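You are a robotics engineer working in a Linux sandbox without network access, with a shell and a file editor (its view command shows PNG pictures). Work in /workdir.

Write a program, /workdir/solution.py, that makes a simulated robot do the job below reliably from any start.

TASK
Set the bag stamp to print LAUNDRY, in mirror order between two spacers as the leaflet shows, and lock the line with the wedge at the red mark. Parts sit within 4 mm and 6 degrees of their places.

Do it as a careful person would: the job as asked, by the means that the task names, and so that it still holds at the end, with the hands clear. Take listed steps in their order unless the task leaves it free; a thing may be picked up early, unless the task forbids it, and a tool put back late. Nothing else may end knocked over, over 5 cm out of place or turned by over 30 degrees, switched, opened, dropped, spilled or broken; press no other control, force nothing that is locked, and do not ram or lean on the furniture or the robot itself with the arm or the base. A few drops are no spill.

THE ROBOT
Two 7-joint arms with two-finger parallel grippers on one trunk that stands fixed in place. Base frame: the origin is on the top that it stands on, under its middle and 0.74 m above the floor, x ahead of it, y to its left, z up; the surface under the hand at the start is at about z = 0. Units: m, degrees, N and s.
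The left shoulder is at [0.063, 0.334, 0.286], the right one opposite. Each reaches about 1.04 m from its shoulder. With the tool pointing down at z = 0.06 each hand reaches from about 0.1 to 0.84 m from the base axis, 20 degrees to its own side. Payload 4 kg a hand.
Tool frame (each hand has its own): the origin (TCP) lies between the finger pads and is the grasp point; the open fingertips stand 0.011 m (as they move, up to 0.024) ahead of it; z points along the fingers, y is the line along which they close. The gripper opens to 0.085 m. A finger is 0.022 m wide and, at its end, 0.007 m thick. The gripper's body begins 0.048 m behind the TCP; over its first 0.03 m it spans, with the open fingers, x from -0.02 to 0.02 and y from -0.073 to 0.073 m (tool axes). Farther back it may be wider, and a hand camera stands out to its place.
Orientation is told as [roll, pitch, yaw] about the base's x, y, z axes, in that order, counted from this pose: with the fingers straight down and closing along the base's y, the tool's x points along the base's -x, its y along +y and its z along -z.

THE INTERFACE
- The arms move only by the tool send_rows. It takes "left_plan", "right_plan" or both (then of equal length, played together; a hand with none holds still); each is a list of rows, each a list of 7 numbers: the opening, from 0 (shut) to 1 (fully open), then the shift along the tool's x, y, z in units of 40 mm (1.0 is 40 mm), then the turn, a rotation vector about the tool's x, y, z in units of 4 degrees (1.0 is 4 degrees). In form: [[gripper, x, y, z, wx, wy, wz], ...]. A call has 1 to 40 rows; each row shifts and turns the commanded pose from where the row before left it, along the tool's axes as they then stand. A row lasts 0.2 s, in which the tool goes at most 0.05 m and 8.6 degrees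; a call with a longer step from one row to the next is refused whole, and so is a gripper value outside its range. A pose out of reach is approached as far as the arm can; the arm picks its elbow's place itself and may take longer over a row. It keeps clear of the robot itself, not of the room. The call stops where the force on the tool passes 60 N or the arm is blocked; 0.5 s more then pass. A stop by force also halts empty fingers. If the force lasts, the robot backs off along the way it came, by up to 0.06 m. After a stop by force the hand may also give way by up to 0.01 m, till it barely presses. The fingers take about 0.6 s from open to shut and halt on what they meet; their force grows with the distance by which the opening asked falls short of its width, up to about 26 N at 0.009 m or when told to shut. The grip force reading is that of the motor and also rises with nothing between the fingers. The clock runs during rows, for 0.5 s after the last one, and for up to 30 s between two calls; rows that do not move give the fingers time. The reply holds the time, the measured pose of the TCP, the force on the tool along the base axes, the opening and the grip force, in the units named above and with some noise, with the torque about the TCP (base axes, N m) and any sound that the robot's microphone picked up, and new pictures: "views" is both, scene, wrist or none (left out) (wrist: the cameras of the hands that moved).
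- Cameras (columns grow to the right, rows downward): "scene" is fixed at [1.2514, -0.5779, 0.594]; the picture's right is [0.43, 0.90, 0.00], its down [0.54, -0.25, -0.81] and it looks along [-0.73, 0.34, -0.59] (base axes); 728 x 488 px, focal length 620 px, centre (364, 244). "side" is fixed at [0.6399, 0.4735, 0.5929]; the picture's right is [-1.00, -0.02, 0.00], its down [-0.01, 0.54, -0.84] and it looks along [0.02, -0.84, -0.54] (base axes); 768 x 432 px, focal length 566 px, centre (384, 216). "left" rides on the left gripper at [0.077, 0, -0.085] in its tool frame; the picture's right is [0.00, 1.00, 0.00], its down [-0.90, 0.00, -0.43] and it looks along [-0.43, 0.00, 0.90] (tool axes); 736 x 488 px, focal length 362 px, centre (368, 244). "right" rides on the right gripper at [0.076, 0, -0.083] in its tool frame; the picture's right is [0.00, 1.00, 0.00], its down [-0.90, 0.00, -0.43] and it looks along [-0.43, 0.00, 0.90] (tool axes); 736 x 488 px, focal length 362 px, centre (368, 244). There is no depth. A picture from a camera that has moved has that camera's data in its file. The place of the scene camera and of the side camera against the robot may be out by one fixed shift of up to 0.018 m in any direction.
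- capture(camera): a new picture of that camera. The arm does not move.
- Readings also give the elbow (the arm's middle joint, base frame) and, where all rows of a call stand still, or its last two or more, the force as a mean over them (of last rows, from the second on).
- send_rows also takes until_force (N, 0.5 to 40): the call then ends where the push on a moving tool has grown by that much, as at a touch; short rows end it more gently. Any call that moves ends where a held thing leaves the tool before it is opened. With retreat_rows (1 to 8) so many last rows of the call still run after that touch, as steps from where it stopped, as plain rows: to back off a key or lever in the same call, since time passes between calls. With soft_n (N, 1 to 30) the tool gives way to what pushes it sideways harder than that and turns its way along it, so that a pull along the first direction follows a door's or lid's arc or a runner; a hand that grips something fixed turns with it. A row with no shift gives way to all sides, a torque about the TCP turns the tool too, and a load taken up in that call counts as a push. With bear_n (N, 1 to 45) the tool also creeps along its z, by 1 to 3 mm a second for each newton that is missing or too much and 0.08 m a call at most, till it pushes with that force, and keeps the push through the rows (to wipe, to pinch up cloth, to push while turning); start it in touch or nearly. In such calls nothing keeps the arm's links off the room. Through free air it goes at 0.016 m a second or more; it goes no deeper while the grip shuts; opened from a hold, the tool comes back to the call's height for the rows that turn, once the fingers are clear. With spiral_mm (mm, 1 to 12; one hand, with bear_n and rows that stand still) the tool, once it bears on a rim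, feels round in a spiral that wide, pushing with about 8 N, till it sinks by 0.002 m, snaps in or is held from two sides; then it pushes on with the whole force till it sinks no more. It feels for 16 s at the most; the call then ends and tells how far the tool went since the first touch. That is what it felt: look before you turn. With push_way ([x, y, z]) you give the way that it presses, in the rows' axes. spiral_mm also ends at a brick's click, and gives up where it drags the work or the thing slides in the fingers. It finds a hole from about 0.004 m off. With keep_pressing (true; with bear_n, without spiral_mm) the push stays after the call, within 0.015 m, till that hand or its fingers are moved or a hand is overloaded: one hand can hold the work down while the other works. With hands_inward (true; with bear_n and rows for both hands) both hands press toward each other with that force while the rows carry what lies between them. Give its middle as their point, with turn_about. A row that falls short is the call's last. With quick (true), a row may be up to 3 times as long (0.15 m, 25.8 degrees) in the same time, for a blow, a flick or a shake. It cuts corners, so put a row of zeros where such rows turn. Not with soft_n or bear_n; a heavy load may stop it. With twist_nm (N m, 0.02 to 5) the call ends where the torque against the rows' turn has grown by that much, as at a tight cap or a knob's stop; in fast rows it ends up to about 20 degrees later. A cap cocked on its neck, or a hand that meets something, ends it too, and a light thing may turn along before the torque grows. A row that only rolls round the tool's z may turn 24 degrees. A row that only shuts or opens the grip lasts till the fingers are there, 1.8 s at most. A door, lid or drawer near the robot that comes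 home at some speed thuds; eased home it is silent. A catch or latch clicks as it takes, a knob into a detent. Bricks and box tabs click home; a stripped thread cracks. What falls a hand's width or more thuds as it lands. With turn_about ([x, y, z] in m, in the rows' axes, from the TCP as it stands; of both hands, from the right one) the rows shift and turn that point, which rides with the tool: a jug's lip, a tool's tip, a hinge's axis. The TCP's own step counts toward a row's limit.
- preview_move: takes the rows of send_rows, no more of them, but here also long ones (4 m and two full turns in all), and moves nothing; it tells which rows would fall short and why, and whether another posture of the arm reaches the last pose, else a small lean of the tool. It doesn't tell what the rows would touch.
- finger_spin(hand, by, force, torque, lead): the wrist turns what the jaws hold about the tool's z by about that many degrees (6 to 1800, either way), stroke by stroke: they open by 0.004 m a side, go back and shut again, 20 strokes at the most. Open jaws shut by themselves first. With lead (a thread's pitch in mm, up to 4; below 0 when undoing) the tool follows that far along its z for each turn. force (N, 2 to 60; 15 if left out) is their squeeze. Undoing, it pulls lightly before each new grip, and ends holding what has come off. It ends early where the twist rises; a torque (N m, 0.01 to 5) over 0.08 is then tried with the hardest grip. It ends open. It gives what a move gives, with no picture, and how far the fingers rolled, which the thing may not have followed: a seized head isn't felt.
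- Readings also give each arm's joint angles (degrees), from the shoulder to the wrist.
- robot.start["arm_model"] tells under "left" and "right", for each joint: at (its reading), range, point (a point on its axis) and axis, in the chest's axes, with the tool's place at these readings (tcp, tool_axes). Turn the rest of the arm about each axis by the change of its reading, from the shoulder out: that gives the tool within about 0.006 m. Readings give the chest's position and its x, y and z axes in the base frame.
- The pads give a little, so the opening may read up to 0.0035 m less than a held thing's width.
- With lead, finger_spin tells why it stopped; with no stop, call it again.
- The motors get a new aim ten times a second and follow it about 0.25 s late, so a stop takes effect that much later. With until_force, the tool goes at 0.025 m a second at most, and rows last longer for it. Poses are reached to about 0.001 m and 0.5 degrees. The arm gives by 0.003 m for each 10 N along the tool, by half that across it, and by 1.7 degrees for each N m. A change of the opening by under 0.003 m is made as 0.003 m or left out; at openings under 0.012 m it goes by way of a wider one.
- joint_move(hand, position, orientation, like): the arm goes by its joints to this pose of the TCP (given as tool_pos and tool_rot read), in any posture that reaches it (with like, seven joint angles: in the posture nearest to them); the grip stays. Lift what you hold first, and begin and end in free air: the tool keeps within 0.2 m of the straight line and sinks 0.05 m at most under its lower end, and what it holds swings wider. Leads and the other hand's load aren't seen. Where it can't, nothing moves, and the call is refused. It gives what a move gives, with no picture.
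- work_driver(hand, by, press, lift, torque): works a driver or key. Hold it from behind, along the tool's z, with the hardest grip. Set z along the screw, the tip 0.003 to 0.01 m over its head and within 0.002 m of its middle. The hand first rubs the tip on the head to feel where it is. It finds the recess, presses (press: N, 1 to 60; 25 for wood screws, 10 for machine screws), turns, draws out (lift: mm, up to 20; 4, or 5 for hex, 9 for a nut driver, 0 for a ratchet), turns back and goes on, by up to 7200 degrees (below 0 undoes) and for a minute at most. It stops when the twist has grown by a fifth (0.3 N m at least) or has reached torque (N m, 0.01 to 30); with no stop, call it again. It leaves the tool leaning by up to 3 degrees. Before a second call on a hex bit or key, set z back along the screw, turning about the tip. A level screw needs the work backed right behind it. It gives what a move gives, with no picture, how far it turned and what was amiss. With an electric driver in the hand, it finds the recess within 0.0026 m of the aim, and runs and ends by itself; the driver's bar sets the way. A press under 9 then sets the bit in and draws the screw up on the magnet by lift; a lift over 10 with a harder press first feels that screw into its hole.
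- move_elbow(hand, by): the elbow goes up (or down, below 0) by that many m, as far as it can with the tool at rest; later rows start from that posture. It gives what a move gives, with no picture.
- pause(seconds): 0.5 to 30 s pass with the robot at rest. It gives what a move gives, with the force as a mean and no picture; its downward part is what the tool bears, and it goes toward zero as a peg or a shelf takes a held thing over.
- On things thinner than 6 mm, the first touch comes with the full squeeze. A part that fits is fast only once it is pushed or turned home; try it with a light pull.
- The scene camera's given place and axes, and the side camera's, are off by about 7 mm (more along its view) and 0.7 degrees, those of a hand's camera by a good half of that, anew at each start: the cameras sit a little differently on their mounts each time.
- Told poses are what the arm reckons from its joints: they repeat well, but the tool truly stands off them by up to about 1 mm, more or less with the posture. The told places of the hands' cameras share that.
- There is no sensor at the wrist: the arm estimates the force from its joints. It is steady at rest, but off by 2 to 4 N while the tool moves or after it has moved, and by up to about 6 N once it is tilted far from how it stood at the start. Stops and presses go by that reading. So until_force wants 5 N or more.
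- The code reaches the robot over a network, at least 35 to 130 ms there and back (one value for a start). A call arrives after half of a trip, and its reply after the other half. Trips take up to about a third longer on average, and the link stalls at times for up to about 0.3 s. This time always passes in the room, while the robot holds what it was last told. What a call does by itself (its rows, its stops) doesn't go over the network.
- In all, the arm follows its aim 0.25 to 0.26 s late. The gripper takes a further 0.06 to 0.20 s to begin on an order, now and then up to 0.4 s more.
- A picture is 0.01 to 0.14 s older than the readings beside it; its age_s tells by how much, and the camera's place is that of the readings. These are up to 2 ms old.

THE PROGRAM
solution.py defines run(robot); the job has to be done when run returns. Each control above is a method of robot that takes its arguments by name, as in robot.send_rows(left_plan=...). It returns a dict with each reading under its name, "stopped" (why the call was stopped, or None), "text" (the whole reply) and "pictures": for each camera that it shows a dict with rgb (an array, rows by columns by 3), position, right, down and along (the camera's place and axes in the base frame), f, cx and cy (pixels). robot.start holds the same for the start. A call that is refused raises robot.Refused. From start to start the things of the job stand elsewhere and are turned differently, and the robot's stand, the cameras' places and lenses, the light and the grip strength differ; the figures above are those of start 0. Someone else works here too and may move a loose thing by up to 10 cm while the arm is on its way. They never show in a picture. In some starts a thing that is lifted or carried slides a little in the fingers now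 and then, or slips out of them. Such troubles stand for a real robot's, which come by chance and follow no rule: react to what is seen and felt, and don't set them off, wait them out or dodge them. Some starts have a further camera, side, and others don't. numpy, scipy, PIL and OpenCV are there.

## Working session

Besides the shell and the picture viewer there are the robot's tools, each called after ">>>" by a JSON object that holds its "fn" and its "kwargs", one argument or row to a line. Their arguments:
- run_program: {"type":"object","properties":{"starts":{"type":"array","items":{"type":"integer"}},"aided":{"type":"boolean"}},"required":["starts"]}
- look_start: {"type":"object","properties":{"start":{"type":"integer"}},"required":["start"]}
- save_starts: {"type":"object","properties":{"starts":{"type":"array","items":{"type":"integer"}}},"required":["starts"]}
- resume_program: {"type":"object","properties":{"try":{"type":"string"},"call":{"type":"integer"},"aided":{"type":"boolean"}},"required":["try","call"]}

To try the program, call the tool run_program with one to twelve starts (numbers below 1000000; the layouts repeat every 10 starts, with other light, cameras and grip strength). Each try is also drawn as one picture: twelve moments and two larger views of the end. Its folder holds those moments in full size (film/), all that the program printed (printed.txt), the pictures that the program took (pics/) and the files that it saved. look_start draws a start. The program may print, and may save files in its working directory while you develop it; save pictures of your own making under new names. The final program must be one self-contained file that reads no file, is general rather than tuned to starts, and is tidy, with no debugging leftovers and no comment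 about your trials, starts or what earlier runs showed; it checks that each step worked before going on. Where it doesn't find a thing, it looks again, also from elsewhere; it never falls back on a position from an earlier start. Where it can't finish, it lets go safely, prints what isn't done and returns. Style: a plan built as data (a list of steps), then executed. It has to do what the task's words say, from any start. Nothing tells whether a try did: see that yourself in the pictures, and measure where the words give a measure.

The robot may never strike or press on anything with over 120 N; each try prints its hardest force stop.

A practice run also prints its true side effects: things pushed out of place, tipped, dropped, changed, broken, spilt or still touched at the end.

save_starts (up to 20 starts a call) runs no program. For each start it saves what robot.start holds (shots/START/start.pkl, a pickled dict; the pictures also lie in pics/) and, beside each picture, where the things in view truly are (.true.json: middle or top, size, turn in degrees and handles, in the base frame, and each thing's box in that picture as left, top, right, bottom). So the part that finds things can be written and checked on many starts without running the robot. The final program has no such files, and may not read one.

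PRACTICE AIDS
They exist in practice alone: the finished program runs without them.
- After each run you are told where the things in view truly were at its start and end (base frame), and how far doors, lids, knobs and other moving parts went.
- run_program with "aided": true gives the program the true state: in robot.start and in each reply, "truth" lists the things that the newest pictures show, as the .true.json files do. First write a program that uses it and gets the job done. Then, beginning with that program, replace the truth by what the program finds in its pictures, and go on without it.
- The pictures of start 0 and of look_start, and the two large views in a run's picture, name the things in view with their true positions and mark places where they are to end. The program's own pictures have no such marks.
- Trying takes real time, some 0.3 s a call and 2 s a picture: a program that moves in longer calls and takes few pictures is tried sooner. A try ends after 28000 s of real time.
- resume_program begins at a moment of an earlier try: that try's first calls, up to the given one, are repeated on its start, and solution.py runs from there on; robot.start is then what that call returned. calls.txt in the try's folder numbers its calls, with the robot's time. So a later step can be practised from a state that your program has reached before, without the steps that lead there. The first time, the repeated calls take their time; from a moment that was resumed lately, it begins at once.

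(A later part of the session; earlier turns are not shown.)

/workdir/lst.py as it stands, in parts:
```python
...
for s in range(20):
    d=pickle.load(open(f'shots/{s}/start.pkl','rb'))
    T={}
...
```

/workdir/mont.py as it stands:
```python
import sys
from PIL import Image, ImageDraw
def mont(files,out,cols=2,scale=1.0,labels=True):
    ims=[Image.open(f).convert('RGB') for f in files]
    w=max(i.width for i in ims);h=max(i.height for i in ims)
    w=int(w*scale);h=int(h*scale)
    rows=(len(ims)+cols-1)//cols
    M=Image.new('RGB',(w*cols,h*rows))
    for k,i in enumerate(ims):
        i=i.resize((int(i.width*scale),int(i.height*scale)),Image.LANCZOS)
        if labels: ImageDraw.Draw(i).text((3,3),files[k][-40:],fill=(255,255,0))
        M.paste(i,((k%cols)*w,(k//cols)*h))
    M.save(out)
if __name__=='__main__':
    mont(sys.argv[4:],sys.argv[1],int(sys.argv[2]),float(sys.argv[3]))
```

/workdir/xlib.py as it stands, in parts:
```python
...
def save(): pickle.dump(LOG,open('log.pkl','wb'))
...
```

```bash
cd /workdir; cp runs/003_start1/log.pkl log003.pkl; grep -A45 'small moves' runs/003_start1/printed.txt | cut -c1-170; python3 - <<'E'
import pickle,numpy as np
from PIL import Image
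L=pickle.load(open('log003.pkl','rb'))
from mont import *
fs=[]
for i,(t,r) in enumerate(L):
    D=[x['centre'] for x in r['truth'] if 'letter d' in x['name']]
    print(i,t,D,end='; ')
    if t.startswith('grip'):
        Image.fromarray(r['pictures']['right']['rgb']).save(f'v/g{i}.png');fs.append(f'v/g{i}.png')
mont(fs[1:],'v/a.png',3,.85)
E
```

```text
small moves
t 74.2 err [0.1 1.9 1.1] [-0.14 -0.17  0.2 ] F [0.0, -0.6, -0.1] w 0.0853 0.2 [7.3, 34.4, 10.7, 101.2, -8.3, 45.0, -59.4]
[0, 0, 0] t 75.0 err [0.  1.8 0.9] [0.  0.  0.2] F [0.0, -0.6, -0.3] w 0.0853 0.2 [7.2, 34.5, 10.6, 100.9, -8.4, 45.3, -59.3]
[0, 0, 0] t 75.8 err [0.1 1.8 0.9] [0.  0.  0.2] F [0.0, -0.6, -0.4] w 0.0853 0.0 [7.2, 34.5, 10.6, 100.9, -8.4, 45.3, -59.3]
[0.3, 0, 0] t 76.7 err [-0.2  1.8  0.9] [0.  0.  0.2] F [0.0, -0.5, -0.3] w 0.0853 0.2 [7.2, 34.5, 10.6, 100.9, -8.4, 45.3, -59.3]
[0.6, 0, 0] t 77.5 err [0.4 1.6 0.6] [0.  0.  0.2] F [-0.2, -0.4, -0.1] w 0.0853 0.1 [7.1, 34.6, 10.6, 100.7, -8.4, 45.4, -59.3]
[0.9, 0, 0] t 78.3 err [0.1 1.6 0.6] [0.  0.  0.2] F [-0.2, -0.3, -0.1] w 0.0853 0.0 [7.1, 34.6, 10.6, 100.7, -8.4, 45.4, -59.3]
[0.6, 0, 0] t 79.2 err [0.4 1.6 0.6] [0.  0.  0.2] F [-0.3, -0.4, 0.0] w 0.0853 0.0 [7.1, 34.6, 10.6, 100.7, -8.4, 45.4, -59.3]
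[0.3, 0, 0] t 80.0 err [-0.1  1.7  0.1] [0.  0.  0.2] F [-0.1, -0.4, -0.3] w 0.0853 0.1 [7.2, 34.6, 10.6, 100.9, -8.4, 45.3, -59.3]
[0, 0, 0] t 80.8 err [0.2 1.8 0.4] [0.  0.  0.2] F [-0.1, -0.5, -0.1] w 0.0853 0.1 [7.2, 34.5, 10.6, 100.9, -8.4, 45.3, -59.3]
[0, 0.3, 0] t 81.7 err [0.2 1.5 0.4] [0.  0.  0.2] F [-0.1, -0.5, 0.0] w 0.0853 0.0 [7.2, 34.5, 10.6, 100.9, -8.4, 45.3, -59.3]
[0, 0.6, 0] t 82.5 err [0.4 2.4 0.6] [0.  0.  0.2] F [-0.4, -0.6, 0.0] w 0.0853 0.0 [7.3, 34.6, 10.6, 100.9, -8.4, 45.3, -59.4]
[0, 1, 0] t 83.4 err [0.3 1.8 0.5] [0.  0.  0.2] F [-0.4, -0.6, 0.0] w 0.0853 0.0 [7.3, 34.6, 10.6, 100.9, -8.4, 45.3, -59.4]
[0, 0.5, 0] t 84.2 err [0.4 2.3 0.5] [0.  0.  0.2] F [-0.4, -0.6, 0.0] w 0.0853 0.1 [7.3, 34.6, 10.6, 100.9, -8.4, 45.3, -59.4]
[0, 0, 0] t 85.0 err [0.1 1.6 0.5] [0.  0.  0.2] F [-0.4, 0.0, 0.0] w 0.0853 0.0 [7.1, 34.5, 10.6, 100.9, -8.4, 45.3, -59.3]
[0, 0, -0.5] t 85.9 err [0.1 1.8 1. ] [0.  0.  0.2] F [-0.3, 0.0, 0.0] w 0.0853 0.1 [7.2, 34.5, 10.6, 100.9, -8.4, 45.3, -59.3]
[0, 0, -1] t 86.7 err [0.  1.8 0.4] [0.  0.  0.2] F [-0.5, 0.2, 0.0] w 0.0853 0.0 [7.1, 34.6, 10.6, 101.0, -8.4, 45.1, -59.3]
[0, 0, -10] t 87.5 err [-0.4  1.7  0.4] [-0.04  0.09  0.2 ] F [-1.2, 0.6, 0.4] w 0.0853 0.1 [7.0, 35.6, 10.4, 101.4, -8.7, 43.9, -59.1]
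[0, 0, -20] t 88.4 err [-0.3  2.3  0.6] [0.  0.  0.2] F [-0.3, 0.6, 1.2] w 0.0853 0.1 [6.9, 36.5, 10.2, 102.0, -9.0, 42.3, -58.9]
[0, 0, -30] t 89.2 err [-0.3  2.1  0.2] [-0.04  0.09  0.2 ] F [-1.2, -0.7, 0.7] w 0.0853 0.0 [6.8, 37.6, 10.0, 102.4, -9.3, 40.8, -58.6]
[0, 0, -20] t 90.0 err [-0.2  1.9  1.2] [0.  0.  0.2] F [-0.8, 0.0, -0.4] w 0.0853 0.1 [7.0, 36.4, 10.3, 102.0, -9.0, 42.3, -58.8]
[0, 0, 0] t 90.9 err [0.5 1.7 0.7] [0.  0.  0.2] F [-0.7, 0.3, -1.2] w 0.0853 0.0 [7.3, 34.5, 10.7, 100.9, -8.5, 45.3, -59.1]
[10, 0, 0] t 91.7 err [0.4 1.9 0.7] [0.  0.  0.2] F [-1.2, 1.1, 0.3] w 0.0853 0.0 [7.2, 35.6, 10.8, 98.8, -8.6, 46.5, -59.3]
[0, 0, 0] t 92.6 err [0.3 1.6 0.3] [0.  0.  0.2] F [-0.1, -0.2, 0.4] w 0.0853 0.0 [7.3, 34.5, 10.8, 101.0, -8.6, 45.2, -59.1]
[-10, 0, 0] t 93.4 err [-0.2  1.6  0.4] [ 0.04 -0.09  0.2 ] F [-0.3, 0.4, 0.3] w 0.0853 0.0 [7.4, 33.5, 10.8, 103.1, -8.5, 44.2, -59.0]
[0, 0, 0] t 94.2 err [0.4 2.  0.6] [0.  0.  0.2] F [-2.0, 1.2, -0.3] w 0.0853 0.1 [7.4, 34.6, 10.9, 100.8, -8.6, 45.4, -59.1]
t 97.5 err [1.2 3.  0.8] [ 0.16 -0.15  0.2 ] F [-0.8, -0.3, 0.4] w 0.0853 0.0 [-17.9, 78.4, -7.5, 4.5, 7.3, 97.0, 37.4]
t 99.2 err [0.8 2.6 0.7] [ 0.13 -0.06  0.1 ] F [-0.8, -0.4, 0.2] w 0.0853 0.1 [-17.9, 78.4, -7.5, 4.7, 7.3, 96.9, 37.4]
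pic 20 grip85
t 101.5 err [0.8 2.6 0.6] [ 0.13 -0.06  0.1 ] F [-0.9, -0.4, 0.2] w 0.0603 0.0 [-17.9, 78.4, -7.5, 4.7, 7.3, 96.9, 37.4]
pic 22 grip60
t 103.6 err [0.8 2.6 0.6] [ 0.13 -0.06  0.1 ] F [-0.9, -0.4, 0.2] w 0.0452 0.1 [-17.9, 78.4, -7.5, 4.7, 7.3, 96.9, 37.4]
pic 24 grip45
t 105.9 err [0.8 2.6 0.6] [ 0.13 -0.06  0.1 ] F [-0.8, -0.3, 0.1] w 0.0385 0.0 [-17.9, 78.4, -7.5, 4.7, 7.3, 96.9, 37.4]
pic 26 grip38
t 108.0 err [0.8 2.6 0.6] [ 0.13 -0.06  0.1 ] F [-0.9, -0.4, 0.2] w 0.0304 0.1 [-17.9, 78.4, -7.5, 4.7, 7.3, 96.9, 37.4]
pic 28 grip30
t 110.5 err [0.8 2.6 0.6] [ 0.13 -0.06  0.1 ] F [-0.9, -0.4, 0.2] w 0.0203 0.1 [-17.9, 78.4, -7.5, 4.7, 7.3, 96.9, 37.4]
pic 30 grip20
t 112.6 err [0.8 2.6 0.6] [ 0.13 -0.06  0.1 ] F [-0.8, -0.4, 0.3] w 0.0 21.3 [-17.9, 78.4, -7.5, 4.7, 7.3, 96.9, 37.4]
pic 32 grip0
t 114.7 err [1.1 2.7 0.6] [ 0.13 -0.06  0.1 ] F [-0.7, -0.3, 0.1] w 0.0 21.9 [-18.6, 77.9, -7.5, 17.0, 7.3, 85.3, 36.5]
STOP stopped in row 12 (right hand): the force on the tool changed by as much as was asked; the commanded pose now lies on the row's line, as far along as the tool got
t 117.7 err [0. 0. 0.] [0. 0. 0.] F [-0.8, 0.5, 1.8] w 0.0 21.3 [-18.6, 78.7, -7.5, 18.1, 7.2, 83.3, 36.4]
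touch 0 [ 0.7511 -0.5472  0.0239] stopped in row 12 (right hand): the force on the tool changed by as much as was asked; the commanded pose now lies on the row's line, as
[0.7513, -0.5472, 0.0239] [-0.6, 0.4, 1.2]
0 Y [[0.565, -0.099, 0.014]]; 1 Y [[0.565, -0.099, 0.014]]; 2 P [[0.565, -0.099, 0.014]]; 3 P [[0.565, -0.099, 0.014]]; 4 D [[0.565, -0.099, 0.014]]; 5 D [[0.531, -0.047, 0.014]]; 6 U [[0.531, -0.047, 0.014]]; 7 U [[0.531, -0.047, 0.014]]; 8 T [[0.531, -0.047, 0.014]]; 9 T [[0.531, -0.047, 0.014]]; 10 V [[0.531, -0.047, 0.014]]; 11 V [[0.531, -0.047, 0.014]]; 12 N [[0.531, -0.047, 0.014]]; 13 N [[0.531, -0.047, 0.014]]; 14 A [[0.531, -0.047, 0.014]]; 15 A [[0.531, -0.047, 0.014]]; 16 L [[0.531, -0.047, 0.014]]; 17 L [[0.531, -0.047, 0.014]]; 18 R [[0.531, -0.047, 0.014]]; 19 grip85 [[0.531, -0.047, 0.014]]; 20 scene85 [[0.531, -0.047, 0.014]]; 21 grip60 [[0.531, -0.047, 0.014]]; 22 scene60 [[0.531, -0.047, 0.014]]; 23 grip45 [[0.531, -0.047, 0.014]]; 24 scene45 [[0.531, -0.047, 0.014]]; 25 grip38 [[0.531, -0.047, 0.014]]; 26 scene38 [[0.531, -0.047, 0.014]]; 27 grip30 [[0.531, -0.047, 0.014]]; 28 scene30 [[0.531, -0.047, 0.014]]; 29 grip20 [[0.531, -0.047, 0.014]]; 30 scene20 [[0.531, -0.047, 0.014]]; 31 grip0 [[0.531, -0.047, 0.014]]; 32 scene0 [[0.531, -0.047, 0.014]]; 
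```

View /workdir/v/a.png

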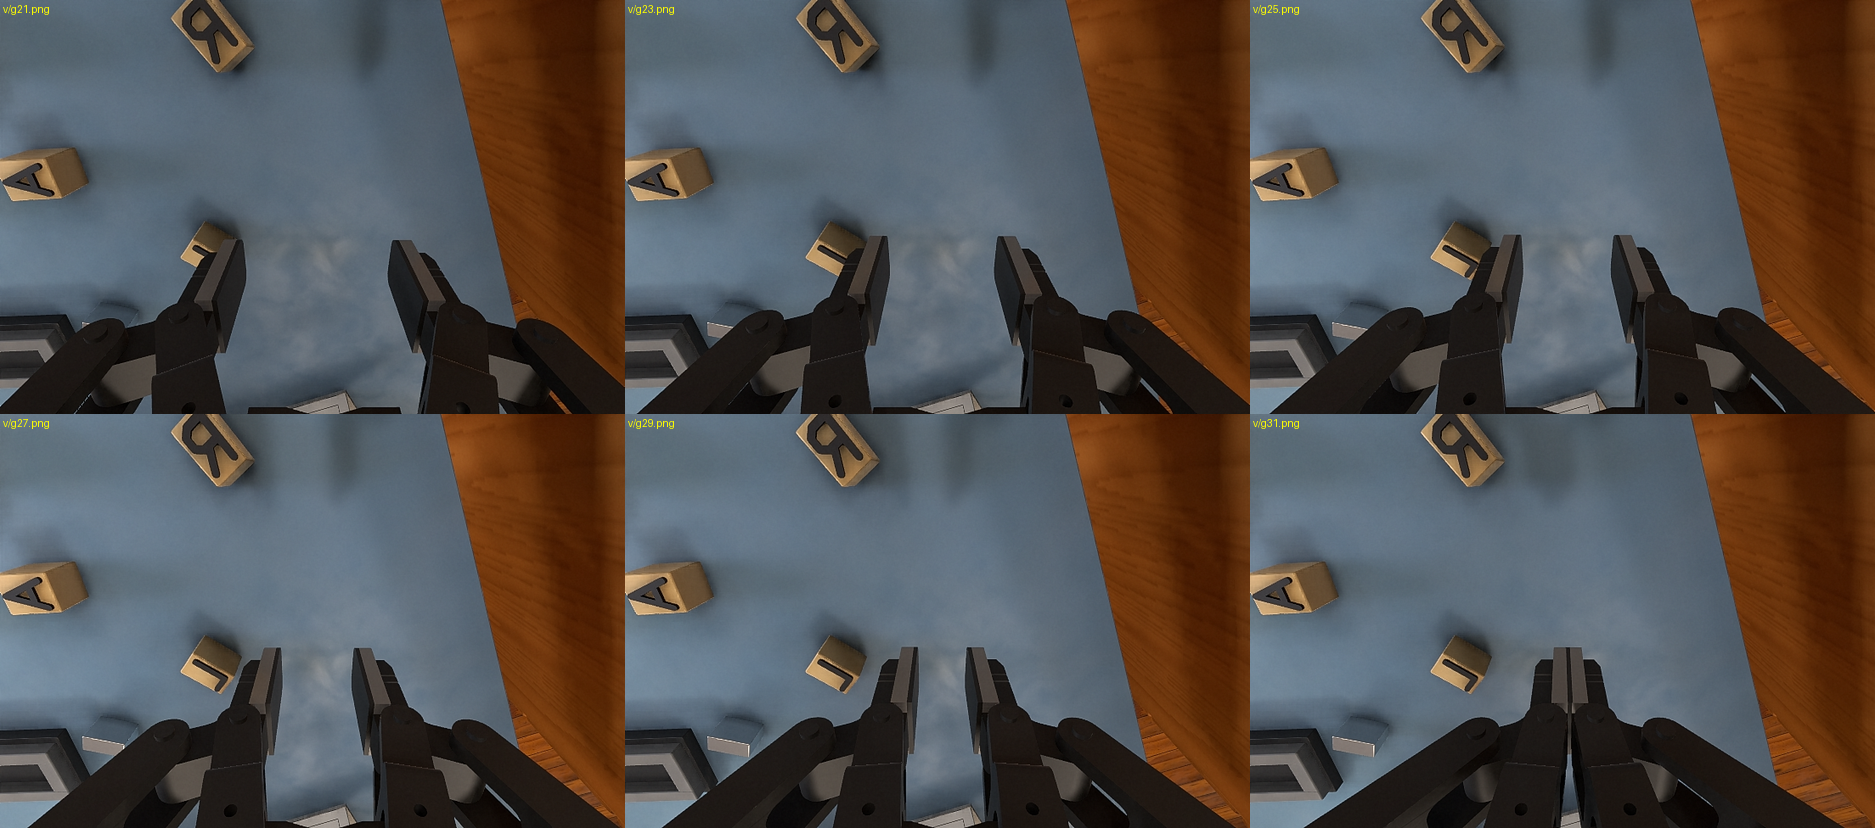

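```bash
cd /workdir; cat > off.py <<'E'
import numpy as np,cv2,pickle
from scipy.spatial.transform import Rotation as Rot
from scipy.optimize import least_squares
class V:
    def __init__(s,p):
        s.rgb=p['rgb'];s.C=np.array(p['position'])*1000
        A=np.array([p['right'],p['down'],p['along']]);u,_,vt=np.linalg.svd(A);s.A=u@vt
        s.f=p['f'];s.c=np.array([p['cx'],p['cy']]);s.img=cv2.GaussianBlur(s.rgb.astype(np.float32),(0,0),.7)
    def cam(s,m): return s.C+s.A.T@m[:3], Rot.from_rotvec(np.radians(m[3:6])).as_matrix()@s.A
    def proj(s,P,m):
        C,A=s.cam(m);q=(P-C)@A.T;xy=q[...,:2]/q[...,2:]
        if len(m)>6: xy=xy*(1+m[6]/100+m[7]/100*(xy**2).sum(-1,keepdims=True))
        return xy*s.f+s.c-.5
    def sample(s,uv,img=None):
        return cv2.remap(s.img if img is None else img,uv[...,0].astype(np.float32),uv[...,1].astype(np.float32),cv2.INTER_CUBIC,borderMode=cv2.BORDER_REPLICATE)
def pose(x,y,a):
    return Rot.from_euler('z',a,degrees=True).as_matrix(),np.array([x,y,0.])
def rectify(v,m,x,y,a,z,hx,hy,res):
    R,t=pose(x,y,a)
    gx,gy=np.meshgrid(np.arange(-hx,hx,res)+res/2,-np.arange(-hy,hy,res)-res/2)
    P=np.dstack([gx,gy,gx*0+z])@R.T+t
    return v.sample(v.proj(P,m),v.rgb)
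E
python3 - <<'E'
from off import *
L=pickle.load(open('log003.pkl','rb'))
# rough mount from centroids of the black letters
B=dict(A=(707,-391,24),D=(565,-99,168),L=(688,-497,-16),N=(763,-334,-26),P=(496,-149,135),T=(657,-310,-45),U=(617,-232,16),V=(734,-281,135),Y=(345,-208,-121),R=(815,-471,-31))
L2=pickle.load(open('log002.pkl','rb'))
vs=[V(r['pictures']['right']) for t,r in L[:19]]+[V(r['pictures']['right']) for t,r in L2[3:]]
obs=[]
for i,v in enumerate(vs):
    for k,(x,y,a) in B.items():
        if k=='D' and 5<=i<19: continue
        uv=v.proj(np.array([x,y,26.]),np.zeros(6))
        if not(60<uv[0]<680 and 45<uv[1]<270): continue
        im=rectify(v,np.zeros(6),x,y,a,26,25,25,.25).astype(float)
        dark=((im.sum(2)<215)&(im[...,2]<im[...,0]+14)).astype(np.uint8)
        n,lab,st,ce=cv2.connectedComponentsWithStats(dark)
        if n<2: continue
        j=1+st[1:,4].argmax()
        if not 1500<st[j,4]<5000 or st[j,3]>125 or st[j,2]>110: continue
        R,t=pose(x,y,a);P=R@np.array([(ce[j][0]+.5)*.25-25,25-(ce[j][1]+.5)*.25,26])+t
        obs.append((i,k,v.proj(P,np.zeros(6))))
ks=list(B)
def res(p):
    return np.concatenate([vs[i].proj(np.array([*p[6+2*ks.index(k):8+2*ks.index(k)],26.]),p[:6])-uv for i,k,uv in obs])
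p0=np.r_[np.zeros(6),np.array([B[k][:2] for k in ks]).ravel()].astype(float)
r=least_squares(res,p0,loss='soft_l1');print(len(obs),r.x[:6].round(2),np.abs(r.fun).mean())
m=r.x[:6];np.save('m1.npy',m)
ims=[]
for k in 'LAUNDRYPTV':
    i=[j for j,(t,_) in enumerate(L) if t==k][0]
    im=rectify(vs[i],m,*B[k],27,18,18,.1).copy()
    for g in range(-15,16,5):
        c=int(180+g*10);im[c,::4]=(0,255,255);im[::4,c]=(0,255,255)
    ims.append(im)
cv2.imwrite('v/a.png',np.vstack([np.hstack(ims[:5]),np.hstack(ims[5:])])[...,::-1])
E
```

```text
31 [-3.35  3.25 -1.77  0.06 -0.46 -0.11] 1.2906577016805019
```

View /workdir/v/a.png

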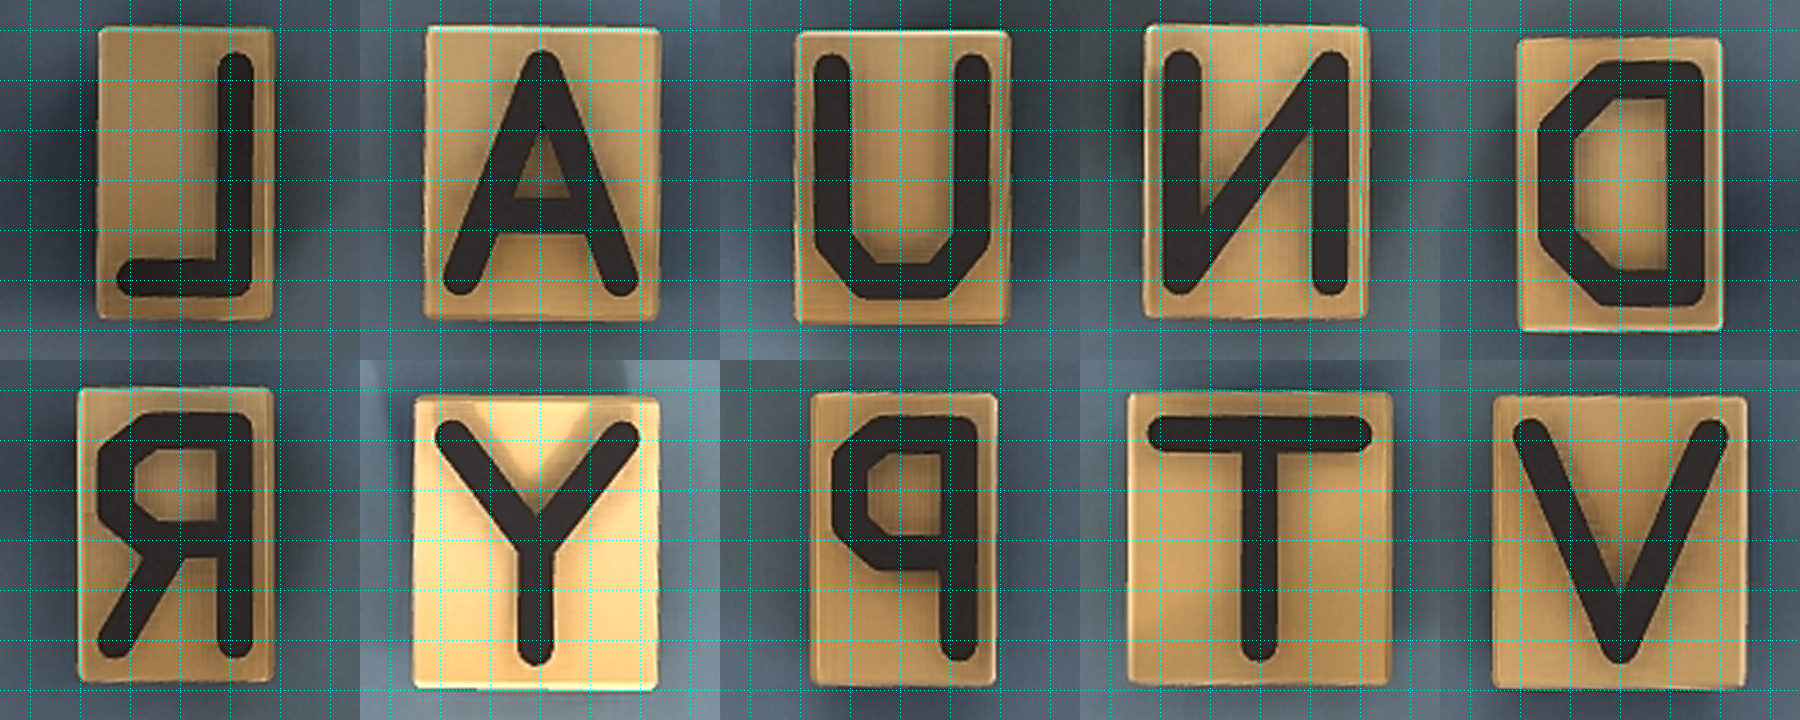

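```bash
cd /workdir; cat > geo.py <<'E'
from off import *
import sys
W=dict(L=18,A=24,U=22,N=23,D=21,R=20,Y=25,P=19,T=27,V=26)
h=10.5
ST=dict(L=[[(5,h),(5,-h),(-5,-h)]],A=[[(-8,-h),(0,h),(8,-h)],[(-5.6,-4.2),(5.6,-4.2)]],
U=[[(-7,h),(-7,-6.3),(-3.5,-h),(3.5,-h),(7,-6.3),(7,h)]],N=[[(-7.5,h),(-7.5,-h),(7.5,h),(7.5,-h)]],
D=[[(6.5,h),(-1,h),(-6.5,5.2),(-6.5,-5.2),(-1,-h),(6.5,-h),(6.5,h)]],
R=[[(6,-h),(6,h),(-2.2,h),(-6,7.3),(-6,2.7),(-2.2,-.4),(6,-.4)],[(0,-.4),(-6,-h)]],
Y=[[(-8.5,h),(0,0),(8.5,h)],[(0,0),(0,-h)]],P=[[(5.5,-h),(5.5,h),(-2,h),(-5.5,7.3),(-5.5,1.7),(-2,-1.4),(5.5,-1.4)]],
T=[[(-9.5,h),(9.5,h)],[(0,h),(0,-h)]],V=[[(-9,h),(0,-h),(9,h)]])
def sdf(k,xy):
    d=np.full(xy.shape[:-1],1e3)
    for l in ST[k]:
        for a,b in zip(l,l[1:]):
            a=np.array(a);b=np.array(b);t=np.clip((xy-a)@(b-a)/((b-a)@(b-a)),0,1)
            d=np.minimum(d,np.linalg.norm(xy-a-t[...,None]*(b-a),axis=-1))
    return d
def contour(k):
    out=[]
    for li,l in enumerate(ST[k]):
        for si,(a,b) in enumerate(zip(l,l[1:])):
            a=np.array(a,float);b=np.array(b,float);n=np.linalg.norm(b-a);t=(b-a)/n
            for s in np.linspace(0,n,int(n/1.2)+2):
                for sg in(1,-1): out.append((*(a+t*s),*(sg*np.array([-t[1],t[0]])),li*10+si))
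            for e,sg in((a,-1),(b,1)):
                for an in(-.8,0,.8):
                    c,s=np.cos(an),np.sin(an);out.append((*e,*(sg*np.array([c*t[0]-s*t[1],s*t[0]+c*t[1]])),-1))
    o=np.array(out);keep=sdf(k,o[:,:2]+o[:,2:4]*3)>2.9
    return o[keep]
CT={k:contour(k) for k in W}
G=dict(r=1.75,zt=27.,zb=25.,dw=0.,ly=30.,sx=1.,sy=1.,
 bx=111.,by=32.,bz=9.,rx0=-109.,rx1=109.,ry=28.,rz=21.,px0=-96.,px1=97.5,py=16.,pz=9.,mx0=100.5,mx1=107.,my=12.,
 spw=14.,spl=30.,sph=22.,ww=10.,wl=30.,wh=24.)
def line(a,b,n):
    a=np.array(a,float);b=np.array(b,float);t=np.linspace(.08,.92,n)[:,None];return a+t*(b-a),np.tile((b-a)/np.linalg.norm(b-a),(n,1))
def rect(x0,x1,y,z,nx,ny):
    # returns P,T,outward normal
    out=[]
    for a,b,n,N in(((x0,-y,z),(x1,-y,z),nx,(0,-1,0)),((x0,y,z),(x1,y,z),nx,(0,1,0)),((x0,-y,z),(x0,y,z),ny,(-1,0,0)),((x1,-y,z),(x1,y,z),ny,(1,0,0))):
        P,T=line(a,b,n);out.append((P,T,np.tile(np.array(N,float),(n,1))))
    return [np.vstack(z) for z in zip(*out)]
def model(k,g,camloc):
    """list of (name,P,T,N,vis,kind)"""
    E=[]
    front=lambda P,N:((camloc-P)*N).sum(1)/np.linalg.norm(camloc-P,axis=1)
    if k in W:
        o=CT[k];N=np.c_[o[:,2:4],o[:,0]*0];P=np.c_[o[:,:2]*[g['sx'],g['sy']]+o[:,2:4]*g['r'],o[:,0]*0+26]
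        f=front(P,N);P[:,2]=np.where(f>0,g['zb'],g['zt'])
        E.append(('letter',P,np.c_[-N[:,1],N[:,0],N[:,2]],N,f>-9,'lum+'))
        P,T,N=rect(-W[k]/2-g['dw']/2,W[k]/2+g['dw']/2,g['ly']/2,g['zb'],8,10);E.append(('body',P,T,N,front(P,N)<-.03,'wood-'))
        P,T,N=rect(-W[k]/2-g['dw']/2,W[k]/2+g['dw']/2,g['ly']/2,0,8,10);E.append(('foot',P,T,N,front(P,N)>.25,'wood-'))
    elif k=='chase':
        P,T,N=rect(-g['bx'],g['bx'],g['by'],0,40,12);E.append(('basefoot',P,T,N,front(P,N)>.15,'lum+'))
        P,T,N=rect(-g['bx'],g['bx'],g['by'],g['bz'],40,12);f=front(P,N);E.append(('basetop',P,T,N,(f<-.02)&(f>-.2)&(np.abs(N[:,1])>0),'lum+'))
        P,T,N=rect(g['rx0'],g['rx1'],g['ry'],g['rz'],40,12);E.append(('rimout',P,T,N,front(P,N)<-.02,'any'))
        P,T,N=rect(g['px0'],g['px1'],g['py'],g['rz'],40,10);E.append(('rimin',P,T,N,(front(P,N)>.02)|(front(P,N)<-.1),'lum+'))
        P,T,N=rect(g['px0'],g['px1'],g['py'],g['pz'],40,10);E.append(('floor',P,T,N,front(P,N)<-.3,'lum+'))
        P,T,N=rect(g['mx0'],g['mx1'],g['my'],g['rz']+.3,3,10);E.append(('mark',P,T,N,front(P,N)<9,'wood-'))
    elif k.startswith('sp'):
        P,T,N=rect(-g['spw']/2,g['spw']/2,g['spl']/2,g['sph'],6,12);E.append(('sp',P,T,N,front(P,N)<9,'any'))
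    else:
        P,T,N=rect(-g['ww']/2,g['ww']/2,g['wl']/2,g['wh'],5,12);E.append(('w',P,T,N,front(P,N)<-.0,'wood-'))
    return E
def search(v,uv,n,kind,rad):
    s=np.arange(-rad-1,rad+1.01,.5);t=np.c_[-n[:,1],n[:,0]]
    pr=sum(v.sample(uv[:,None]+s[None,:,None]*n[:,None]+k*t[:,None]) for k in(-1,0,1))/3
    d=pr[:,2:]-pr[:,:-2];s=s[1:-1]
    sc={'lum+':lambda:d.mean(2),'wood-':lambda:d[...,2]-d[...,0],'any':lambda:np.linalg.norm(d,axis=2)/1.7}[kind]()
    j=(sc*np.exp(-.5*(s/rad/1.2)**2))[:,1:-1].argmax(1)+1;i=np.arange(len(j))
    a,b,c=sc[i,j-1],sc[i,j],sc[i,j+1];ok=(b>4)&(b>=a)&(b>=c)
    return s[j]+.5*np.clip(.5*(a-c)/np.minimum(a-2*b+c,-1e-6),-1,1),ok
def free(uv): return (uv[:,0]>8)&(uv[:,0]<728)&(uv[:,1]>8)&((uv[:,1]<285)|((np.abs(uv[:,0]-372)<110)&(uv[:,1]<460)))
if __name__=='__main__':
    L=pickle.load(open('log003.pkl','rb'));L2=pickle.load(open('log002.pkl','rb'))
    vs=[V(r['pictures']['right']) for t,r in L[:19]]+[V(r['pictures']['right']) for t,r in L2[3:]]
    B=dict(A=(707,-391,24),D=(565,-99,168),L=(688,-497,-16),N=(763,-334,-26),P=(496,-149,135),T=(657,-310,-45),U=(617,-232,16),V=(734,-281,135),Y=(345,-208,-121),R=(815,-471,-31),chase=(505,-309,113),sp1=(611,-165,62),sp2=(595,-439,4),wedge=(415,-133,153))
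    ks=list(B);gk=[k for k in G if k not in('bx','by','zt')]
    p=np.r_[np.load('m1.npy'),0,0,np.array([B[k] for k in ks]).ravel(),[G[k] for k in gk],np.zeros(3*len(vs))].astype(float);p0=p.copy()
    o1=8+3*len(ks);o2=o1+len(gk)
    def unpack(p): return p[:8],{k:p[8+3*i:11+3*i] for i,k in enumerate(ks)},{**G,**dict(zip(gk,p[o1:o2]))},p[o2:].reshape(-1,3)
    for it,rad in enumerate((5,4,3,2,2)):
        m,ps,g,dv=unpack(p);obs=[]
        for i,v in enumerate(vs):
            for k in ks:
                if k=='D' and 5<=i<19: continue
                R,t=pose(*ps[k]);t=t+dv[i];cl=R.T@(v.cam(m)[0]-t)
                if np.linalg.norm(cl[:2])>230: continue
                es=[]
                for e,(name,P,T,N,vis,kind) in enumerate(model(k,g,cl)):
                    Pw=P@R.T+t;uv=v.proj(Pw,m);tt=v.proj(Pw+T@R.T*.1,m)-uv;n=np.c_[-tt[:,1],tt[:,0]];n/=np.linalg.norm(n,axis=1)[:,None]
                    n*=np.sign(((v.proj(Pw+N@R.T*.1,m)-uv)*n).sum(1))[:,None]
                    idx=np.flatnonzero(vis&free(uv))
                    if len(idx)<3: continue
                    d,ok=search(v,uv[idx],n[idx],kind,rad+(2 if k=='chase' and it<2 else 0));idx=idx[ok]
                    es.append((e,name,idx,n[idx],((uv[idx])*n[idx]).sum(1)+d[ok]))
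                if es: obs.append((i,k,cl,es))
        def parts(p,sel=None):
            m,ps,g,dv=unpack(p);out=[]
            for i,k,cl,es in obs:
                R,t=pose(*ps[k]);t=t+dv[i];M=model(k,g,cl)
                for e,name,idx,n,d in es: out.append((name,(vs[i].proj(M[e][1][idx]@R.T+t,m)*n).sum(1)-d))
            return out
        def res(p): return np.concatenate([x for _,x in parts(p)]+[p[o2:]/.3*2,(p[o1:o2]-p0[o1:o2])*.05,p[6:8]*float(sys.argv[1])])
        r0=res(p);w=1/np.sqrt(1+(r0/(.25*rad))**2);nn=len(p)-o2+len(gk)+2;w[-nn:]=1
        J=np.array([(res(p+np.eye(len(p))[j]*1e-3)-r0)/1e-3 for j in range(len(p))]).T
        dp=np.zeros(len(p))
        for _ in range(8):
            dp=np.linalg.lstsq(J*w[:,None],-r0*w,rcond=None)[0];rr=r0+J@dp;w=1/np.sqrt(1+(rr/(.15*rad))**2);w[-nn:]=1
        p=p+dp;print(it,len(r0),np.median(np.abs(rr)),p[:8].round(2),flush=True)
    m,ps,g,dv=unpack(p)
    print({k:round(float(x),2) for k,x in g.items()});print({k:(x-B[k]).round(2).tolist() for k,x in ps.items()});print(dv.std(0),np.abs(dv).max(0))
    D={}
    for n,x in parts(p): D.setdefault(n,[]).append(x)
    for n,x in D.items(): x=np.concatenate(x);print(n,len(x),np.median(x).round(2),np.median(np.abs(x)).round(2))
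    pickle.dump((m,ps,g,dv),open('geo.pkl','wb'))
E
time python3 geo.py 0.1
```

```text
0 8383 0.18187073856034147 [-3.05  3.71 -1.43 -0.15 -0.37  0.12  0.17 -0.13]
1 8692 0.1552493351189283 [-3.05  3.71 -1.49 -0.15 -0.38  0.13  0.2  -0.12]
2 8511 0.14419791741106971 [-3.05  3.72 -1.52 -0.15 -0.38  0.13  0.21 -0.11]
3 8159 0.12692219733337462 [-3.05  3.74 -1.56 -0.15 -0.37  0.12  0.21 -0.09]
4 8146 0.1264358984203308 [-3.05  3.74 -1.58 -0.15 -0.37  0.12  0.22 -0.09]
{'r': 1.79, 'zt': 27.0, 'zb': 24.99, 'dw': -0.24, 'ly': 29.61, 'sx': 1.0, 'sy': 1.0, 'bx': 111.0, 'by': 32.0, 'bz': 9.12, 'rx0': -107.89, 'rx1': 108.78, 'ry': 26.75, 'rz': 20.65, 'px0': -96.95, 'px1': 97.4, 'py': 15.81, 'pz': 10.09, 'mx0': 100.1, 'mx1': 106.11, 'my': 11.96, 'spw': 13.66, 'spl': 29.69, 'sph': 21.37, 'ww': 10.0, 'wl': 29.92, 'wh': 23.57}
{'A': [-0.02, 0.77, -0.27], 'D': [-0.14, 0.61, 0.47], 'L': [0.33, 0.38, -0.4], 'N': [-0.46, 0.9, -0.15], 'P': [-0.54, 0.44, 0.15], 'T': [-0.11, 0.28, 0.05], 'U': [0.13, 0.62, 0.13], 'V': [-0.08, 0.25, -0.0], 'Y': [-0.46, 0.57, -0.28], 'R': [-0.22, 0.84, 0.47], 'chase': [0.17, 0.7, 0.0], 'sp1': [-0.48, 0.43, -0.11], 'sp2': [0.09, 1.14, 0.06], 'wedge': [0.06, 0.31, 0.12]}
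[0.09008201 0.07920017 0.08938463] [0.2430121  0.17676508 0.25363336]
letter 4772 0.01 0.09
body 1081 -0.11 0.38
basefoot 265 0.1 0.16
foot 516 0.39 0.39
mark 152 -0.0 0.1
w 112 -0.01 0.09
rimout 288 0.02 0.17
rimin 298 -0.06 0.22
floor 109 0.01 0.22
sp 304 -0.01 0.14
basetop 130 0.04 0.27
real	0m38.401s
user	0m40.386s
sys	0m0.448s
```

```bash
cd /workdir; python3 - <<'E'
from off import *
out=[]
for s,c,z in((5,'scene',0),(5,'scene',160),(9,'scene',0),(9,'scene',160),(5,'side',0),(5,'side',160)):
    d=pickle.load(open(f'shots/{s}/start.pkl','rb'));v=V(d['pictures'][c])
    im=rectify(v,np.zeros(6),600,-350,0,z,500,500,1.6).copy()
    for g in range(100,1101,100):
        k=int((g-100)/1.6);im[::3,min(k,624)]=(0,255,0);cv2.putText(im,str(g),(k,12),0,.4,(255,255,0))
    for g in range(-800,151,100):
        k=int((150-g)/1.6);im[k,::3]=(0,255,0);cv2.putText(im,str(g),(2,k),0,.4,(255,255,0))
    out.append(im)
cv2.imwrite('v/a.png',np.vstack([np.hstack(out[0::2]),np.hstack(out[1::2])])[...,::-1])
E
```

```text
(no output)
```

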